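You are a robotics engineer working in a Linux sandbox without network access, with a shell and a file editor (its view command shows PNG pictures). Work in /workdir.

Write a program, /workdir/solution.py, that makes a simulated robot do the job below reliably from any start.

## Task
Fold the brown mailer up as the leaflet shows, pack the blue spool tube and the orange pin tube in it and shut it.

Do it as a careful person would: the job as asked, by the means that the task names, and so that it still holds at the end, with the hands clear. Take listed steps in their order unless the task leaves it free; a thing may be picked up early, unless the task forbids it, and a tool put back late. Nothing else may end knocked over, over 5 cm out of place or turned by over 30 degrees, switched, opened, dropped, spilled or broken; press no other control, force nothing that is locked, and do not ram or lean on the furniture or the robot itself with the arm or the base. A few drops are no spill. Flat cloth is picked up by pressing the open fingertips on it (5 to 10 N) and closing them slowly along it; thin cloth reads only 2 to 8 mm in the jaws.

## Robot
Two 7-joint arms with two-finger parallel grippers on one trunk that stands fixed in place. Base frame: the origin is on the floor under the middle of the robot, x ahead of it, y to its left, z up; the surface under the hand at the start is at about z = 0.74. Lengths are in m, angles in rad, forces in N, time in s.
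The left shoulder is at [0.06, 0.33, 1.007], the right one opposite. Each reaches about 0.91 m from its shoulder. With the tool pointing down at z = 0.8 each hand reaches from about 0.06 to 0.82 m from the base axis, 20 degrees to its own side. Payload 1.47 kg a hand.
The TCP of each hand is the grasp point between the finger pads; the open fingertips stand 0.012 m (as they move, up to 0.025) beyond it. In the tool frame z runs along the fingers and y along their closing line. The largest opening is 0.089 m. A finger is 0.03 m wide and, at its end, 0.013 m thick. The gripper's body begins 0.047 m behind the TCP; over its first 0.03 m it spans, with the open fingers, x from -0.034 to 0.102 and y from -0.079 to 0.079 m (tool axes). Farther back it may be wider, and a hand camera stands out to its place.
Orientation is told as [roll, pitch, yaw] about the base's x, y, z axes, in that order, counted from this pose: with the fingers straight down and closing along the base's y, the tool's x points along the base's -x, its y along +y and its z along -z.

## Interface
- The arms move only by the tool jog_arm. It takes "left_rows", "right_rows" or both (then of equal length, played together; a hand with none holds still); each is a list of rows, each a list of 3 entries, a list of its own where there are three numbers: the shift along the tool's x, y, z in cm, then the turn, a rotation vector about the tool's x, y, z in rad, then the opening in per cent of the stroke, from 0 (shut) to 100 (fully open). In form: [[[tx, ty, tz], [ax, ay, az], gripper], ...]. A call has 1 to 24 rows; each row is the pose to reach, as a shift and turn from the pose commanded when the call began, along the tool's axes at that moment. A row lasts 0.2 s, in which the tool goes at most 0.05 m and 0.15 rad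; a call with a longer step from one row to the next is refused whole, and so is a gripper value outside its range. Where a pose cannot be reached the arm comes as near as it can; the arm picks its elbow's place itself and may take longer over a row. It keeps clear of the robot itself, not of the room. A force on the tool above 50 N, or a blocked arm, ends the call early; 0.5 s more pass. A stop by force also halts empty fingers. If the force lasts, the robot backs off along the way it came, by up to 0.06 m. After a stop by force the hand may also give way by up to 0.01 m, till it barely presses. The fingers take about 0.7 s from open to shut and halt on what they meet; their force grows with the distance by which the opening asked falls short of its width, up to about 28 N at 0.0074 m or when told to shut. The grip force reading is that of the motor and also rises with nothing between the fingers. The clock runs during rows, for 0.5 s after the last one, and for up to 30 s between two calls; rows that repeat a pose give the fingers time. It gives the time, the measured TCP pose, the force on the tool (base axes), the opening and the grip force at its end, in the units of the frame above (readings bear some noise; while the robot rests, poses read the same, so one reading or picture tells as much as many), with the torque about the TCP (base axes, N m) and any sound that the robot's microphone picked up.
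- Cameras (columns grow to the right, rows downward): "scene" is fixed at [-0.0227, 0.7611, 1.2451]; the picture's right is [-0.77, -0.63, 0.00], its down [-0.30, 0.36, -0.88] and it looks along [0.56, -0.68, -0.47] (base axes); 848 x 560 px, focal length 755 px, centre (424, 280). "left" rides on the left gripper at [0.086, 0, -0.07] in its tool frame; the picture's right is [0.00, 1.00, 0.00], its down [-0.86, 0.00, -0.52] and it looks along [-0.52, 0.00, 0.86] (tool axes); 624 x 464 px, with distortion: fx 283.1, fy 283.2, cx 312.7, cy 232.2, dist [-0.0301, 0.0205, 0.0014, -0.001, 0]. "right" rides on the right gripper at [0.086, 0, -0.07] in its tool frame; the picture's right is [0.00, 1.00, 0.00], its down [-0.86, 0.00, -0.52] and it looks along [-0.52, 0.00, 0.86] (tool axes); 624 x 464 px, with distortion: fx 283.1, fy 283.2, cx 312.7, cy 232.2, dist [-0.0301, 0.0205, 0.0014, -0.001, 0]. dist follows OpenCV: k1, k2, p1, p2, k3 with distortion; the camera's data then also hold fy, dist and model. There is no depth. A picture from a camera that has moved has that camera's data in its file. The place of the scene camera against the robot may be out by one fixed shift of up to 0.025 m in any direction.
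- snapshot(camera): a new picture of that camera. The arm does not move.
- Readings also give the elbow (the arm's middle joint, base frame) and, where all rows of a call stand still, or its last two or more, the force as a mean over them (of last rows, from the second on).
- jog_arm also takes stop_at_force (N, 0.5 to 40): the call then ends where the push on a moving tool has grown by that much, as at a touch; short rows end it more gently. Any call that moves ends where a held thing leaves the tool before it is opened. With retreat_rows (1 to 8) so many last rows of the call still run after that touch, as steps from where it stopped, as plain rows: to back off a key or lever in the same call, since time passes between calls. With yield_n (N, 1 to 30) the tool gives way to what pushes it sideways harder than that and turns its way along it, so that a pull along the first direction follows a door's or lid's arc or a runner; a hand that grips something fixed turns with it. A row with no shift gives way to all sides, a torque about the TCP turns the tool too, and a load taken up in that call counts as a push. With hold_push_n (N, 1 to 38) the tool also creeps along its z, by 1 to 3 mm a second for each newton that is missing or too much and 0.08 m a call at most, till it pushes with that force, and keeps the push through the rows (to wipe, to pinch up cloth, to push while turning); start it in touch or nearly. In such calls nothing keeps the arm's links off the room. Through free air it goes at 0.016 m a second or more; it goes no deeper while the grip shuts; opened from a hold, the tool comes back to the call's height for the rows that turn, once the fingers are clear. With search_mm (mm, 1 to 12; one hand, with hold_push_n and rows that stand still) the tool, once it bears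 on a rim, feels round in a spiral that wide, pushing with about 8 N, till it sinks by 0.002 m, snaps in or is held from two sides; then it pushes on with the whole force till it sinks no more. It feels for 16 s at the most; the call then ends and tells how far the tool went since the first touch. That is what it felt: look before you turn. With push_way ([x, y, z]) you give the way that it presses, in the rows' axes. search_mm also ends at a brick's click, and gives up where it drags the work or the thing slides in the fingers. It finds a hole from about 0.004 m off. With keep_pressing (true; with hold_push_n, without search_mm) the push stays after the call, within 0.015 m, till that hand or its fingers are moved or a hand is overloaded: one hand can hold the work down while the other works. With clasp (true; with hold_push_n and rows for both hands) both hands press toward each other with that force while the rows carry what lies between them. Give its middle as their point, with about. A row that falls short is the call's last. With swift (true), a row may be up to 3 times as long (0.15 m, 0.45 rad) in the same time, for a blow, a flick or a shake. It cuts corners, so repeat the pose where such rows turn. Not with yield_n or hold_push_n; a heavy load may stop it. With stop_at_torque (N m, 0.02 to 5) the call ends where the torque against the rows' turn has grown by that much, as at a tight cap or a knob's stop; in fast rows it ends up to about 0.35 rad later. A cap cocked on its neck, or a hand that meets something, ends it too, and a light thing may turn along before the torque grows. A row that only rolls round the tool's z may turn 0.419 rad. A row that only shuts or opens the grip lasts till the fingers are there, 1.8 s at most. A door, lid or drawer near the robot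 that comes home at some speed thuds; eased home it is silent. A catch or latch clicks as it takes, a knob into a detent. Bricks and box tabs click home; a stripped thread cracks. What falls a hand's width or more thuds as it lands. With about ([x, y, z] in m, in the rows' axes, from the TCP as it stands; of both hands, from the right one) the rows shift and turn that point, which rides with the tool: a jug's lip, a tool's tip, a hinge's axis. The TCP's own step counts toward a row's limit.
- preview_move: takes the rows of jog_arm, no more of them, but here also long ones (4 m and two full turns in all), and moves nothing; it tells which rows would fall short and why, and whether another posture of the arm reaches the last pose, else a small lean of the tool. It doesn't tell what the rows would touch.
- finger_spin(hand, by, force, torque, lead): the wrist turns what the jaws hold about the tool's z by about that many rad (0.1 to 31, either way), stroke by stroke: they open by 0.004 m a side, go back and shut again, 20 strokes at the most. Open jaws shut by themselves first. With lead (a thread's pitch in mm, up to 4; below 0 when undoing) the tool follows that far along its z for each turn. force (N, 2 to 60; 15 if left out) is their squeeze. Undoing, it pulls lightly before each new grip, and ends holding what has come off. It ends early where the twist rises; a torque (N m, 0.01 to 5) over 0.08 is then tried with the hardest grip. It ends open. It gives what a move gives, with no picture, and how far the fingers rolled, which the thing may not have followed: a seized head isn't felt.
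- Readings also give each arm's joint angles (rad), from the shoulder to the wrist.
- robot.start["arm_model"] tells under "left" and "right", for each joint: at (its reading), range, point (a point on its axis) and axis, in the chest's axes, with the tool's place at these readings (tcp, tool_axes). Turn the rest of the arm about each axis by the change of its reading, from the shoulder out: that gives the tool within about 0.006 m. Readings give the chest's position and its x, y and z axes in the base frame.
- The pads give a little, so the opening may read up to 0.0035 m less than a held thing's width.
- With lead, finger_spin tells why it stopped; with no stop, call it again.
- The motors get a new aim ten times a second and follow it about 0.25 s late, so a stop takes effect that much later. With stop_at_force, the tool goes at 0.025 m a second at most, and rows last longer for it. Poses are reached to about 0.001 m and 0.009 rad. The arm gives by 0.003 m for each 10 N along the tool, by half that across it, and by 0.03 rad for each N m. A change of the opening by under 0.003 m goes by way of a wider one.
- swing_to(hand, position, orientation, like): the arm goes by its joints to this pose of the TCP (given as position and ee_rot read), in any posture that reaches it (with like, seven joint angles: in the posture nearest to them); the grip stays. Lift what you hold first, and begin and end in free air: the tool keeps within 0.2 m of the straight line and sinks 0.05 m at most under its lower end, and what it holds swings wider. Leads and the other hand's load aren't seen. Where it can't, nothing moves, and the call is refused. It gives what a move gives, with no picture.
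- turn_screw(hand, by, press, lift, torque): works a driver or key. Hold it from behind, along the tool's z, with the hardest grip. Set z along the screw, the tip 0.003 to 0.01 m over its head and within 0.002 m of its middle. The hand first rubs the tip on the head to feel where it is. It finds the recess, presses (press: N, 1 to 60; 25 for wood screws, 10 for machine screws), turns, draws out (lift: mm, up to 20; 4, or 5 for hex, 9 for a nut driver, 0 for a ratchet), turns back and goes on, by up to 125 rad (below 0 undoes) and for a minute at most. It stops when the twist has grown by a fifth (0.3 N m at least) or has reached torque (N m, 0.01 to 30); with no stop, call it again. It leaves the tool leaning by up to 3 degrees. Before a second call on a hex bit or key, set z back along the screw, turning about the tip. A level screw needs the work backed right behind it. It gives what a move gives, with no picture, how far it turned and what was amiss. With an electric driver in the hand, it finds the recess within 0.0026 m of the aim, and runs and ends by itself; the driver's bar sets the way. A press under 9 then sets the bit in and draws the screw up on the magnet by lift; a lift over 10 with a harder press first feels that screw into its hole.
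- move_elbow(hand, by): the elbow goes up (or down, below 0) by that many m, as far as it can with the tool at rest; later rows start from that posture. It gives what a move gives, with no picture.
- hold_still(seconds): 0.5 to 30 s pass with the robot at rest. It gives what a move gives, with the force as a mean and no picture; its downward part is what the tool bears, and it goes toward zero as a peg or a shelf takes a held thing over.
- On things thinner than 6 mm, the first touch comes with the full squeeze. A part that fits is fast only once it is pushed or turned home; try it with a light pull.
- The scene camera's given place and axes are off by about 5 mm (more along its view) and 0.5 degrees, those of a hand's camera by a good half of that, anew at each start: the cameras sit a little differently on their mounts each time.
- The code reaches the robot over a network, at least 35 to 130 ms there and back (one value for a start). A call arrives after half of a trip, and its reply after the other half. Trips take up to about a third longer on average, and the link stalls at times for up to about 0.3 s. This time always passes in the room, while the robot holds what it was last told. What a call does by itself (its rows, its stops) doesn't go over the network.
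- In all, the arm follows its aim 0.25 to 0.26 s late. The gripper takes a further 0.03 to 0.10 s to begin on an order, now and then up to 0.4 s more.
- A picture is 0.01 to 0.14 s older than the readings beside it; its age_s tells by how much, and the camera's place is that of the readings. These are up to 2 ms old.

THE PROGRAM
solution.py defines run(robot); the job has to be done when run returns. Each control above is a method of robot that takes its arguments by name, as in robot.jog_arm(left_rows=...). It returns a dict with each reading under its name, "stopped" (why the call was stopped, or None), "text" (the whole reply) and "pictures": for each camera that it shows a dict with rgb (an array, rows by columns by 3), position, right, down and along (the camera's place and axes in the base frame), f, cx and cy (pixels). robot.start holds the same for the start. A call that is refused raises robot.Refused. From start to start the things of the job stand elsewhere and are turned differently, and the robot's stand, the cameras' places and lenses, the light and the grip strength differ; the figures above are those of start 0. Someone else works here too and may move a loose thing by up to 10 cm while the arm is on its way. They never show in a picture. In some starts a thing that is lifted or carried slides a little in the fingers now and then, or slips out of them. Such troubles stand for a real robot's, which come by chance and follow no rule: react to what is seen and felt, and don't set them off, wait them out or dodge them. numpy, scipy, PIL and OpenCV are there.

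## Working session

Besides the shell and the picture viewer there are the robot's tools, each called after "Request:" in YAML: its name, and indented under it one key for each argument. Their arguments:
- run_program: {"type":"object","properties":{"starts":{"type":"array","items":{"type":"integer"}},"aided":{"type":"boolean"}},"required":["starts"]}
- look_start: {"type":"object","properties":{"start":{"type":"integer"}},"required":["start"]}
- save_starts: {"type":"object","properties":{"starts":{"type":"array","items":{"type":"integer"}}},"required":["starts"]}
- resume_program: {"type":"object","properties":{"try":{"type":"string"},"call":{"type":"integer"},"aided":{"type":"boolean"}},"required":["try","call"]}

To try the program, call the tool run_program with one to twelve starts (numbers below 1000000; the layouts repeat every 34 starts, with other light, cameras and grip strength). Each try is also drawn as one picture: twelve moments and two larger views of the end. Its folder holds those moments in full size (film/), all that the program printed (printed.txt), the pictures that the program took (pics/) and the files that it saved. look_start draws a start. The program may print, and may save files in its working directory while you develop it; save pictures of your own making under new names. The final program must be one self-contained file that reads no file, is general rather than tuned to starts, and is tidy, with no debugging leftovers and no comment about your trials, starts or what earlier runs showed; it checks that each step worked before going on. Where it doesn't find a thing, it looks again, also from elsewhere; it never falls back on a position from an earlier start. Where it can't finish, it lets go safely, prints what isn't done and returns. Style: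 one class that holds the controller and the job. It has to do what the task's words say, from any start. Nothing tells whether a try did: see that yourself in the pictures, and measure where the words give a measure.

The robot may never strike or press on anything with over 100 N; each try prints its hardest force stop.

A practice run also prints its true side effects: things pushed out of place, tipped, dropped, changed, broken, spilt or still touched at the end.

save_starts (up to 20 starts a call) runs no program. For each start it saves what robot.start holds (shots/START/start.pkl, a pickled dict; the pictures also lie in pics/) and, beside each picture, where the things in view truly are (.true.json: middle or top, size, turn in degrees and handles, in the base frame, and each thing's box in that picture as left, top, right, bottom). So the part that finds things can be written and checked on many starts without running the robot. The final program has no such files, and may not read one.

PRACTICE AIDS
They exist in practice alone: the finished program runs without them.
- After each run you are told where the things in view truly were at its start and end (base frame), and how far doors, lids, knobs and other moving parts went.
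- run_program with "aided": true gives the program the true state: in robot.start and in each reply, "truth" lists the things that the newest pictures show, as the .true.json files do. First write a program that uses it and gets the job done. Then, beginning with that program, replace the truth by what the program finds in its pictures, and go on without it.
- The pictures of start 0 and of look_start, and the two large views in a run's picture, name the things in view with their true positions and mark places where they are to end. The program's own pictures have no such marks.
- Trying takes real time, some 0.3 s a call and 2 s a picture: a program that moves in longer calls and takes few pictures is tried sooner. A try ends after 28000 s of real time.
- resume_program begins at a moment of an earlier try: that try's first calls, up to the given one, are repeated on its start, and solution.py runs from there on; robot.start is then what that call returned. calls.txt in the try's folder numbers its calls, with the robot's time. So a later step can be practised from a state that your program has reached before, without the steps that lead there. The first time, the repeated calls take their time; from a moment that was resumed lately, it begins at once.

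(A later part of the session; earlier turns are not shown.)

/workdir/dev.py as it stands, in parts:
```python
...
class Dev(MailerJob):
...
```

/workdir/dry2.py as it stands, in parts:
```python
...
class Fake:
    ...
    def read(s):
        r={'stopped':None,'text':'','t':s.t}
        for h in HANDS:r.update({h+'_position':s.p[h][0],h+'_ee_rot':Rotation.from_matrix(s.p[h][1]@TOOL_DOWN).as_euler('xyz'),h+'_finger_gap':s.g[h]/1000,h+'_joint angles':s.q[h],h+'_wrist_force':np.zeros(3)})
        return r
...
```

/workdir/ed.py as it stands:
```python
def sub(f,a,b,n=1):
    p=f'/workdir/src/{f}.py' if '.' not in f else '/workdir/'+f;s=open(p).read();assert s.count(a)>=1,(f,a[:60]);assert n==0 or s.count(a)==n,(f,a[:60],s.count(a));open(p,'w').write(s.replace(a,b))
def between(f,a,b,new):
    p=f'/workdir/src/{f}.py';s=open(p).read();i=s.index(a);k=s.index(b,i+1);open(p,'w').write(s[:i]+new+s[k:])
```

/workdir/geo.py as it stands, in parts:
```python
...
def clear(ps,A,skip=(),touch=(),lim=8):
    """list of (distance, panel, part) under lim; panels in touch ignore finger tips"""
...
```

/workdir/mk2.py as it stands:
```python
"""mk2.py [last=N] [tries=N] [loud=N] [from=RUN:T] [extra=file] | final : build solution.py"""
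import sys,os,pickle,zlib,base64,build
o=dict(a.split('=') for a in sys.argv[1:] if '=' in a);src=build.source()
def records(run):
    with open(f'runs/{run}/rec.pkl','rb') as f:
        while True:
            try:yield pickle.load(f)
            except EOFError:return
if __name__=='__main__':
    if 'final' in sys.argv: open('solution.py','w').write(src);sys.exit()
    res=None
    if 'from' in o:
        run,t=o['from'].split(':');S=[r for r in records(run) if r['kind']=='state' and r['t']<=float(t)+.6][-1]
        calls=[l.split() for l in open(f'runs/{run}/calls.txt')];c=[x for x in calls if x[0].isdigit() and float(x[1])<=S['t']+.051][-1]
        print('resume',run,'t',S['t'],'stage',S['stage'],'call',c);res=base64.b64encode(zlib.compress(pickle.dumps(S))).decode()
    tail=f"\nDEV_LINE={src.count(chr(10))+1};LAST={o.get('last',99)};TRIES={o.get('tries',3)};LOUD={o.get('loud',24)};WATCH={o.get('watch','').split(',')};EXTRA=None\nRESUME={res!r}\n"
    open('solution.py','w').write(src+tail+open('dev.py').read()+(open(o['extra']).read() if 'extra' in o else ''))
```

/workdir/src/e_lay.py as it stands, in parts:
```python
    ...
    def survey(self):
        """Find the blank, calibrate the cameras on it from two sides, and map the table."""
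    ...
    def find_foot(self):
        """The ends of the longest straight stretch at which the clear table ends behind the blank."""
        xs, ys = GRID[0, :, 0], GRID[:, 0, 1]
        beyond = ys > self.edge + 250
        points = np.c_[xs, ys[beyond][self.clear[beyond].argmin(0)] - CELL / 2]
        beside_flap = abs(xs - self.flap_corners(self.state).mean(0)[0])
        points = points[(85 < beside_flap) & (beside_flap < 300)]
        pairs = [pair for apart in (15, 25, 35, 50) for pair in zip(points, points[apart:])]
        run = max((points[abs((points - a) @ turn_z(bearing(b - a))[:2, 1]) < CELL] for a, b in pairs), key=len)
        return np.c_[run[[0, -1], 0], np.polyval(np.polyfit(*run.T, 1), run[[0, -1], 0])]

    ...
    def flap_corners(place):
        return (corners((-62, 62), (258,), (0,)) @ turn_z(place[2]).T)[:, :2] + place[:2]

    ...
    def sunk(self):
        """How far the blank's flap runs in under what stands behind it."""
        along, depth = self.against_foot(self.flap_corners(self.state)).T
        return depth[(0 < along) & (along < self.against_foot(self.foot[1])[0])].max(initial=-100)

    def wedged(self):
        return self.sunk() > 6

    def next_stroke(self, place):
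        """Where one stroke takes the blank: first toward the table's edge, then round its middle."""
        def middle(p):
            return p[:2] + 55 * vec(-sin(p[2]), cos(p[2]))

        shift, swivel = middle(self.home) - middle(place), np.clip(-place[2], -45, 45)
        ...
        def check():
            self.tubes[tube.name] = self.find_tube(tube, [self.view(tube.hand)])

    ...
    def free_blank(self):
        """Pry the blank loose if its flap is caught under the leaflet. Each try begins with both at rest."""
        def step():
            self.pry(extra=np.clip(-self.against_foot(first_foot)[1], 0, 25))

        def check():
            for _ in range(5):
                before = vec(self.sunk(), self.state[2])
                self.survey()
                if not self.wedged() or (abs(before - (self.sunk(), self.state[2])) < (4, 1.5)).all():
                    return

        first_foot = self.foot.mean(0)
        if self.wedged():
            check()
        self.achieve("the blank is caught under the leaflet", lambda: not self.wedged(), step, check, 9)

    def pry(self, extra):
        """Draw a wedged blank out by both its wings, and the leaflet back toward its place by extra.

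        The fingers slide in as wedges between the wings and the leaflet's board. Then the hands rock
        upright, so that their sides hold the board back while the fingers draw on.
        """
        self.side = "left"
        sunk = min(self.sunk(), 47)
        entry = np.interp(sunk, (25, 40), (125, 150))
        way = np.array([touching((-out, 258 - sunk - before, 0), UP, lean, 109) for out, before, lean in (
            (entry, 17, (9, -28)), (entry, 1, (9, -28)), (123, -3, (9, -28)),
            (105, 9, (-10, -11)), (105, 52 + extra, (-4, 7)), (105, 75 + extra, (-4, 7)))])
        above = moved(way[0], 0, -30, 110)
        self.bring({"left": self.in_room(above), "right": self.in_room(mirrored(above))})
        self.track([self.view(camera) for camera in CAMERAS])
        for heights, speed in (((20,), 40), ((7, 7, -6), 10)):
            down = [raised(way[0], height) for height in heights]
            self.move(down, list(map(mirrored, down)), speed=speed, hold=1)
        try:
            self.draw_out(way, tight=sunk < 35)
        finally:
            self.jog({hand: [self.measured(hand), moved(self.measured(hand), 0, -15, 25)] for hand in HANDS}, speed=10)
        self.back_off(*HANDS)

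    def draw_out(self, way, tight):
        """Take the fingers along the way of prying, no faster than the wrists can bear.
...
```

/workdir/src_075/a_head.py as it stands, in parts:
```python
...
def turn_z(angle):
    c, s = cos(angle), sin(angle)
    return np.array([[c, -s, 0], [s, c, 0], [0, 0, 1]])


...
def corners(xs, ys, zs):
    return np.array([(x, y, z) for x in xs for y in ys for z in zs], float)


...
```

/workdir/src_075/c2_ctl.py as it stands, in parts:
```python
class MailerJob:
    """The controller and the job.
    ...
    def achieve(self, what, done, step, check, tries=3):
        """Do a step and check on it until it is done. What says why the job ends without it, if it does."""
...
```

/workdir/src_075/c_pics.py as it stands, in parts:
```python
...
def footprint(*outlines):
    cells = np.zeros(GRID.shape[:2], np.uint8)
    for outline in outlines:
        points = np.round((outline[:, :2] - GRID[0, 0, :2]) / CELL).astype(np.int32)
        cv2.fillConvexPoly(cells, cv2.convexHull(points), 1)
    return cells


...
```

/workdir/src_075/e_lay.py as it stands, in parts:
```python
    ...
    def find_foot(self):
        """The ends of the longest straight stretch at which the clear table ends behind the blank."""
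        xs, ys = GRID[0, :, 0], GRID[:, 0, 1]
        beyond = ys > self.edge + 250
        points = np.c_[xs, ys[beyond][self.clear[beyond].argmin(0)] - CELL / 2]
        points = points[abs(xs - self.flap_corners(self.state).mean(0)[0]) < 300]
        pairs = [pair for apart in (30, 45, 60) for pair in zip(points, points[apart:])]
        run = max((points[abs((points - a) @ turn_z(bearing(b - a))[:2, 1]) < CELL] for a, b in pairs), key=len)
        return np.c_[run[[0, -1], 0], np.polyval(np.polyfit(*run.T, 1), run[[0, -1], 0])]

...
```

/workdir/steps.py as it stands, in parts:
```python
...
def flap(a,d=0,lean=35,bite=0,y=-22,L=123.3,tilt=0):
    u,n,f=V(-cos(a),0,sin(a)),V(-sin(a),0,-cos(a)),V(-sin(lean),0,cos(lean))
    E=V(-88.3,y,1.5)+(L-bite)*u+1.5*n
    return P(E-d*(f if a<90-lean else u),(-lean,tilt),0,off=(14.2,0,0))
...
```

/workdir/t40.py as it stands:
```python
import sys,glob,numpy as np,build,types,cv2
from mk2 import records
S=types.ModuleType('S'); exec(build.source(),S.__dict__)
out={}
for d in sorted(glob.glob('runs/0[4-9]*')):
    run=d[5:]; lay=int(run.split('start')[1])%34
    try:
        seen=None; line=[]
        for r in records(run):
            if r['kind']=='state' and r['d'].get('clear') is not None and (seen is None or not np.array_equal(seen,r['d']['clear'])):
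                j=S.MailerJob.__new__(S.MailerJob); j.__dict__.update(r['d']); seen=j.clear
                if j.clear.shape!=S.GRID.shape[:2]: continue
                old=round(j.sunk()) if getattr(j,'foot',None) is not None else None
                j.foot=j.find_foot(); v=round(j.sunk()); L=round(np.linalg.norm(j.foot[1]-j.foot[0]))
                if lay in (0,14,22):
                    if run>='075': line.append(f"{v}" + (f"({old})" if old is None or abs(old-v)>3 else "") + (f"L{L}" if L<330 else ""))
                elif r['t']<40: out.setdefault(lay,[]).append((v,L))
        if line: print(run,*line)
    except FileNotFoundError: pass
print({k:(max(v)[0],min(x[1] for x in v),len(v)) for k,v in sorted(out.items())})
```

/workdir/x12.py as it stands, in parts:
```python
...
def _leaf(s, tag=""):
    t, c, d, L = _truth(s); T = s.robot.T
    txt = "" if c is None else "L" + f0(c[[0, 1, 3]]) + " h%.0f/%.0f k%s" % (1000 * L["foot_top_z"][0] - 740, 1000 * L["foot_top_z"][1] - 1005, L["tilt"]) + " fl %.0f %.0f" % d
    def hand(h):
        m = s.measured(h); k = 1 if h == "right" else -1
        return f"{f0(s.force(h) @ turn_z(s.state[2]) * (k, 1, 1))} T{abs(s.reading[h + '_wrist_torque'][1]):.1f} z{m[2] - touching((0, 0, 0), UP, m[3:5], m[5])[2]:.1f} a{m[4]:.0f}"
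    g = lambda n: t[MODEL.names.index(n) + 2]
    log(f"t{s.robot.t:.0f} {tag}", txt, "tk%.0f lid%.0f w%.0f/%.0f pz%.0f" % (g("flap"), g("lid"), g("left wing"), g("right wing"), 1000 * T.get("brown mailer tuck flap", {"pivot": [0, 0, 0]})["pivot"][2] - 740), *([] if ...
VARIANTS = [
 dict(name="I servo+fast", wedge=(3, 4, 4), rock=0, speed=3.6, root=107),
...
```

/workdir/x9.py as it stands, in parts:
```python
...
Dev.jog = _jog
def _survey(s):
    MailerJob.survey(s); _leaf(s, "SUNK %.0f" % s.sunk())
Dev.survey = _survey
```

View /workdir/view/m.png

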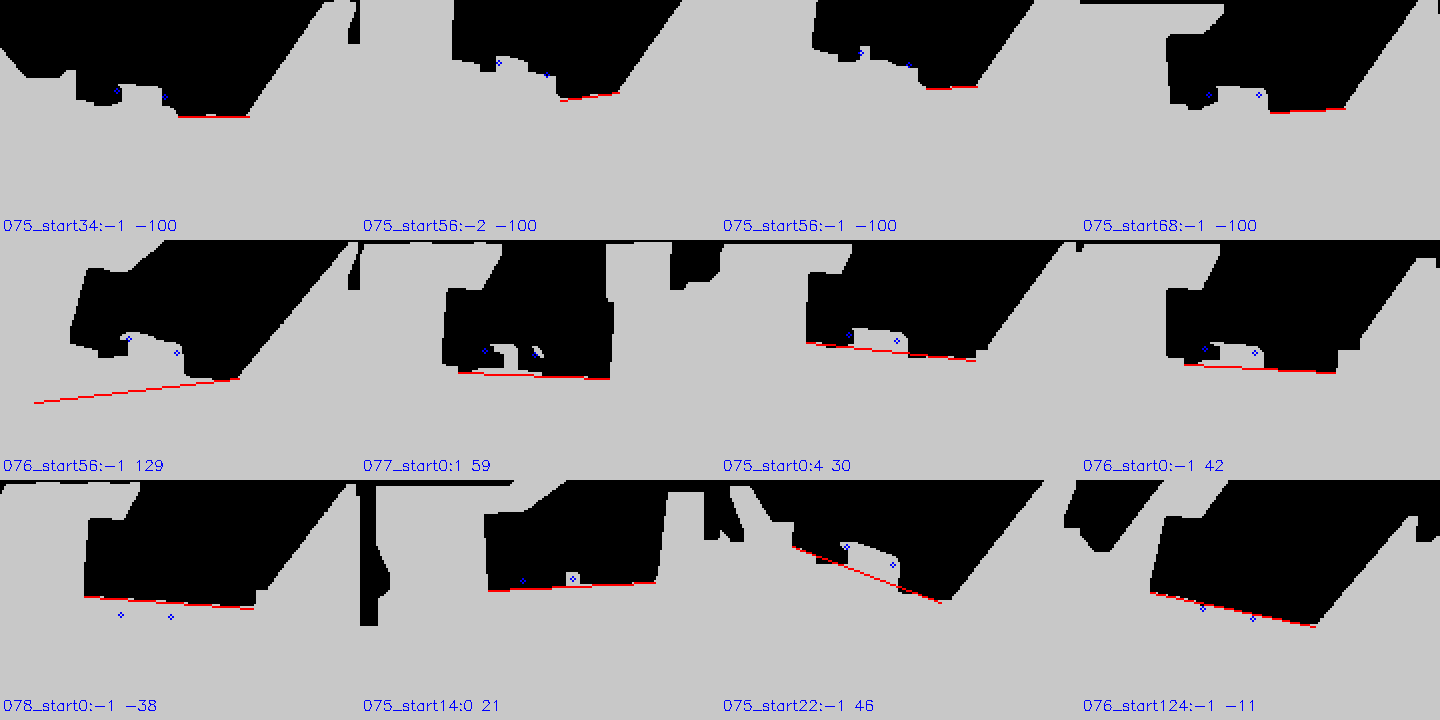

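```bash
cd /workdir; cat > e15.py <<'EOF'
from ed import *
sub('e_lay','''        beside_flap = abs(xs - self.flap_corners(self.state).mean(0)[0])
        points = points[(85 < beside_flap) & (beside_flap < 300)]
        pairs = [pair for apart in (15, 25, 35, 50) for pair in zip(points, points[apart:])]''','''        points = points[abs(xs - self.flap_corners(self.state).mean(0)[0]) < 300]
        pairs = [pair for apart in (30, 45, 60) for pair in zip(points, points[apart:])]''')
sub('e_lay','''        return self.sunk() > 6
''','''        return self.sunk() > 6

    def flap_in_the_open(self):
        """Whether clear table is seen behind the end of the blank's flap."""
        strip = corners((-50, 50), (272, 282), (0,)) @ turn_z(self.state[2]).T + np.r_[self.state[:2], 0]
        return self.clear[footprint(strip) > 0].mean() > 0.7
''')
sub('e_lay','''                if not self.wedged() or (abs(before''','''                if self.flap_in_the_open() or (abs(before''')
sub('e_lay','''            check()
        self.achieve("the blank is caught under the leaflet", lambda: not self.wedged(), step, check, 9)''','''            check()
            self.achieve("the blank is caught under the leaflet", self.flap_in_the_open, step, check, 9)''')
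sub('e_lay','''        sunk = min(self.sunk(), 47)
''','''        sunk = min(self.sunk(), 47) if self.wedged() else 47
''')
EOF
PYTHONPATH=. python3 e15.py; sed -i 's/line.append(f"{v}" + .*/line.append(f"{v}"+"F"*bool(j.flap_in_the_open()))/' t40.py; python3 t40.py
cat > x13.py <<'EOF'
exec(open.__class__ and "")
EOF
python3 - <<'EOF'
s=open('/workdir/x12.py').read()
s=s[:s.index('VARIANTS = [')]+'''def _survey(s):
    MailerJob.survey(s); _leaf(s, "SUNK %.0f open %s" % (s.sunk(), s.flap_in_the_open()))
Dev.survey = _survey
def _draw(s, way, tight):
    try: MailerJob.draw_out(s, way, tight)
    finally:
        if s.robot.T:
            for c in ("scene", "left"): s.robot.snapshot(camera=c)
        _leaf(s, "DRAWN tight=%s" % tight)
Dev.draw_out = _draw
'''
s=s.replace('''T.get("brown mailer tuck flap", {"pivot": [0, 0, 0]})["pivot"][2]''','''T.get("brown mailer tuck flap", {"pivot": [0, 0, 0]})["pivot"][2]''')
open('/workdir/x13.py','w').write(s)
EOF
python3 mk2.py extra=x13.py loud=40; python3 -c "import solution"
```

```text
075_start0 43 46 45 45 30 38 37 39 36
075_start14 22 22 -35F
075_start22 37 47 47 47 47 47 47 -15
075_start34 43 46 41 -17
075_start48 21 22 -34F
075_start56 40 45 47 46 47 49 44 11 18
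075_start68 42 45 46 46 -100
075_start90 36 46 47 47 47 46 46 46 45
076_start0 42 45 32
076_start102 43 46 46
076_start124 34 44 -10
076_start22 36 46 47
076_start34 43 47 46
076_start56 39 46 47
076_start68 43 45 47
076_start90 36 47 47
077_start0 41 45 47 45 44
077_start22 36 47 48 47 46
077_start34 43 48 46 47 47
077_start56 40 45 47 47 47
077_start68 42 45 47 46 45
077_start90 37 46 47 46 47
078_start0 42 45 45 -38F
078_start22 38 47 48 -41F
078_start34 43 47 46 -38F
078_start56 40 45 -40F
078_start68 43 45 46 -40F
078_start90 36 46 -37F
{1: (-60, 407, 3), 2: (-100, 220, 3), 3: (-2, 414, 3), 4: (-100, 400, 3), 5: (1, 380, 3), 6: (-17, 392, 3), 7: (-40, 304, 3), 8: (-88, 235, 3), 9: (-83, 335, 3), 10: (-100, 281, 4), 11: (-43, 315, 3), 12: (-3, 220, 3), 13: (-80, 295, 2), 15: (-77, 415, 2), 16: (-41, 415, 2), 17: (-4, 414, 1), 18: (-100, 230, 3), 19: (-10, 415, 1), 20: (-44, 395, 1), 21: (-34, 419, 1), 23: (-100, 516, 2), 24: (-78, 415, 1), 25: (-3, 420, 3), 26: (-46, 415, 1), 27: (-90, 381, 1), 28: (-41, 420, 1), 29: (-33, 407, 3), 30: (-100, 305, 1), 31: (-22, 416, 1), 32: (-100, 220, 1), 33: (-44, 413, 3)}
```

```bash
cd /workdir; ls; cat x13.py; cat mk2.py
```

```text
__pycache__
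a.pkl
avg.npy
b.pkl
build.py
calls.py
col.pkl
core0.py
core1.py
dd.py
dev.py
dry.py
dry2.py
e1.py
e10.py
e13.py
e14.py
e15.py
e2.py
e3.py
e4.py
e5.py
e6.py
e7.py
e8.py
e9.py
ed.py
f.sed
flatfit.pkl
geo.py
j.py
kin.py
lg.sh
log.txt
mk.py
mk2.py
mont.py
opt.py
pics
pl.sh
pl2.sh
rec.pkl
rect.py
rp.py
runs
shots
sl.sh
solution.py
src
src_044
src_049
src_054
src_058
src_063
src_066
src_067
src_069
src_072
src_074
src_075
start0
steps.py
steps_v1.py
t1.py
t10.py
t11.py
t12.py
t13.py
t14.py
t15.py
t16.py
t17.py
t18.py
t19.py
t2.py
t20.py
t21.py
t22.py
t23.py
t24.py
t25.py
t26.py
t27.py
t28.py
t29.py
t3.py
t30.py
t31.py
t32.py
t33.py
t34.py
t35.py
t36.py
t37.py
t38.py
t39.py
t4.py
t40.py
t41.py
t5.py
t6.py
t7.py
t8.py
t9.py
tr.py
view
vt.py
x1.py
x10.py
x11.py
x12.py
x13.py
x2.py
x3.py
x4.py
x5.py
x6.py
x7.py
x8.py
x9.py
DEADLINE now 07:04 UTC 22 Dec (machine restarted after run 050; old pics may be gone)
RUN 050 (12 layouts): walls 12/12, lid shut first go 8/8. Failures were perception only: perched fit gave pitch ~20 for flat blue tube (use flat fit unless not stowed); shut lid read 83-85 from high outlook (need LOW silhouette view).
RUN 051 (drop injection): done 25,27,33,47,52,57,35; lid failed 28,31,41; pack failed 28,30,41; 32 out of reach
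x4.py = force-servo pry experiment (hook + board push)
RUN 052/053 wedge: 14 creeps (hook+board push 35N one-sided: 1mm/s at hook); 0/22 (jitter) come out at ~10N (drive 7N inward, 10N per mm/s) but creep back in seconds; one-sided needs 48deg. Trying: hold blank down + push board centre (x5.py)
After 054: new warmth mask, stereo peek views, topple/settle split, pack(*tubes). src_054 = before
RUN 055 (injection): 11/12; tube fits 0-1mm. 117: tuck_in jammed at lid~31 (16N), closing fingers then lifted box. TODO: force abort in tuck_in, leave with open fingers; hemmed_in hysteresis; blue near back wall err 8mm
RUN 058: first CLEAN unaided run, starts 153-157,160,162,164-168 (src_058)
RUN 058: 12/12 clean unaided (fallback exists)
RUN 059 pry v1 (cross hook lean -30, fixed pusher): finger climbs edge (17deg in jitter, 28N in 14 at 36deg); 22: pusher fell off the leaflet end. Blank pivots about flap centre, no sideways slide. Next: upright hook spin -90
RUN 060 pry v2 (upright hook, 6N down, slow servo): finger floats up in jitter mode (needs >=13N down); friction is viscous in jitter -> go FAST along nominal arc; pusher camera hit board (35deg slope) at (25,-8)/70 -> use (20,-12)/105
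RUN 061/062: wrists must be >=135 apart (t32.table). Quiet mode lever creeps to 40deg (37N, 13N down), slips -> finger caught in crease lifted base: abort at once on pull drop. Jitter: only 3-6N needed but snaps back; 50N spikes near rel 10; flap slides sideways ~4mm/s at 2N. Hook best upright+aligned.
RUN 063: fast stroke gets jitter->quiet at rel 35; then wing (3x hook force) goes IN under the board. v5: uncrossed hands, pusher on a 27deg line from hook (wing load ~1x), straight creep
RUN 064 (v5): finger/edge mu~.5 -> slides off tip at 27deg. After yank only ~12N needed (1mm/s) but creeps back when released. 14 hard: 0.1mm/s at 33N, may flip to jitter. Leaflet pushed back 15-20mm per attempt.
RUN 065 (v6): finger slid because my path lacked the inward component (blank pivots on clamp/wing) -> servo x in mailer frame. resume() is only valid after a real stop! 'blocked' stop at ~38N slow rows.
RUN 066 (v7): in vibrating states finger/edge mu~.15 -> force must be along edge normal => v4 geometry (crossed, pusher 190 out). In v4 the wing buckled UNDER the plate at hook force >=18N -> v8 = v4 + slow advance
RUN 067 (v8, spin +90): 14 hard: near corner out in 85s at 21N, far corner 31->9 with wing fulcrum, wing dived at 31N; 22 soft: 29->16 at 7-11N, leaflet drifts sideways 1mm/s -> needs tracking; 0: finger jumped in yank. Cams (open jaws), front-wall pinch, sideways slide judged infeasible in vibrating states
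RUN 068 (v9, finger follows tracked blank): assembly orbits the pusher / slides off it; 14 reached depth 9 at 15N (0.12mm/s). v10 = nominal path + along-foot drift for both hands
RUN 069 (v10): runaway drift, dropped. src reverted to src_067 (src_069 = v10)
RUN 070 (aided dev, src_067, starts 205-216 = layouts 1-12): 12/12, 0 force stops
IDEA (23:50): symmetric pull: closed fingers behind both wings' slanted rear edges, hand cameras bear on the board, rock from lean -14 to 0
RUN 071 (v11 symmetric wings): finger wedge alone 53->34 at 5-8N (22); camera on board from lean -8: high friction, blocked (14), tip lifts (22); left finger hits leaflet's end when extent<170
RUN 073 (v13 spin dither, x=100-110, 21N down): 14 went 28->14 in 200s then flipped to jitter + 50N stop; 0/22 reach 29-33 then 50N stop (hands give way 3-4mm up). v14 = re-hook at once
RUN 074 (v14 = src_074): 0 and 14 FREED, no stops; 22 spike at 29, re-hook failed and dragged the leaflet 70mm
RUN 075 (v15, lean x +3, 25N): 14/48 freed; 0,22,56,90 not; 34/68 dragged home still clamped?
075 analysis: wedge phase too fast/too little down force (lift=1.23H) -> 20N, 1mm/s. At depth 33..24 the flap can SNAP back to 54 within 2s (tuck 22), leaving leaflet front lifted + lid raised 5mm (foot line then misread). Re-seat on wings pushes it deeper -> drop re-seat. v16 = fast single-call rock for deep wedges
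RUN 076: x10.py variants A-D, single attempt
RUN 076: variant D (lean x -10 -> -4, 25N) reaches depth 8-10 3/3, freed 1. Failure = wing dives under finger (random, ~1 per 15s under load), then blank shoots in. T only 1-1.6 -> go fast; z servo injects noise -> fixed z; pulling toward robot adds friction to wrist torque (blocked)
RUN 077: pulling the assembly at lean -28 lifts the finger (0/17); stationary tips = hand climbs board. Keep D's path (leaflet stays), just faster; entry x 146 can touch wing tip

def _truth(s):
    L = s.robot.T.get("leaflet"); t = s.true_state()
    if not (L and s.robot.t - s.robot.seen["leaflet"] < .3): return t, None, None, L
    c = to_room(L["centre"]); a = L["yaw"] + 90
    foot = c[:2] + turn_z(a)[:2, :2] @ (0, -96.5); D = lambda p: (turn_z(-a)[:2, :2] @ (t[:2] + turn_z(t[2])[:2, :2] @ p - foot))[1]
    return t, np.r_[c, a], (D((-55, 262)), D((55, 262))), L
def _leaf(s, tag=""):
    t, c, d, L = _truth(s); T = s.robot.T
    txt = "" if c is None else "L" + f0(c[[0, 1, 3]]) + " h%.0f/%.0f k%s" % (1000 * L["foot_top_z"][0] - 740, 1000 * L["foot_top_z"][1] - 1005, L["tilt"]) + " fl %.0f %.0f" % d
    def hand(h):
        m = s.measured(h); k = 1 if h == "right" else -1
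        return f"{f0(s.force(h) @ turn_z(s.state[2]) * (k, 1, 1))} T{abs(s.reading[h + '_wrist_torque'][1]):.1f} z{m[2] - touching((0, 0, 0), UP, m[3:5], m[5])[2]:.1f} a{m[4]:.0f}"
    g = lambda n: t[MODEL.names.index(n) + 2]
    log(f"t{s.robot.t:.0f} {tag}", txt, "tk%.0f lid%.0f w%.0f/%.0f pz%.0f" % (g("flap"), g("lid"), g("left wing"), g("right wing"), 1000 * T.get("brown mailer tuck flap", {"pivot": [0, 0, 0]})["pivot"][2] - 740), *([] if "SUNK" in tag else map(hand, HANDS)))
def _survey(s):
    MailerJob.survey(s); _leaf(s, "SUNK %.0f open %s" % (s.sunk(), s.flap_in_the_open()))
Dev.survey = _survey
def _draw(s, way, tight):
    try: MailerJob.draw_out(s, way, tight)
    finally:
        if s.robot.T:
            for c in ("scene", "left"): s.robot.snapshot(camera=c)
        _leaf(s, "DRAWN tight=%s" % tight)
Dev.draw_out = _draw
"""mk2.py [last=N] [tries=N] [loud=N] [from=RUN:T] [extra=file] | final : build solution.py"""
import sys,os,pickle,zlib,base64,build
o=dict(a.split('=') for a in sys.argv[1:] if '=' in a);src=build.source()
def records(run):
    with open(f'runs/{run}/rec.pkl','rb') as f:
        while True:
            try:yield pickle.load(f)
            except EOFError:return
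if __name__=='__main__':
    if 'final' in sys.argv: open('solution.py','w').write(src);sys.exit()
    res=None
    if 'from' in o:
        run,t=o['from'].split(':');S=[r for r in records(run) if r['kind']=='state' and r['t']<=float(t)+.6][-1]
        calls=[l.split() for l in open(f'runs/{run}/calls.txt')];c=[x for x in calls if x[0].isdigit() and float(x[1])<=S['t']+.051][-1]
        print('resume',run,'t',S['t'],'stage',S['stage'],'call',c);res=base64.b64encode(zlib.compress(pickle.dumps(S))).decode()
    tail=f"\nDEV_LINE={src.count(chr(10))+1};LAST={o.get('last',99)};TRIES={o.get('tries',3)};LOUD={o.get('loud',24)};WATCH={o.get('watch','').split(',')};EXTRA=None\nRESUME={res!r}\n"
    open('solution.py','w').write(src+tail+open('dev.py').read()+(open(o['extra']).read() if 'extra' in o else ''))
```

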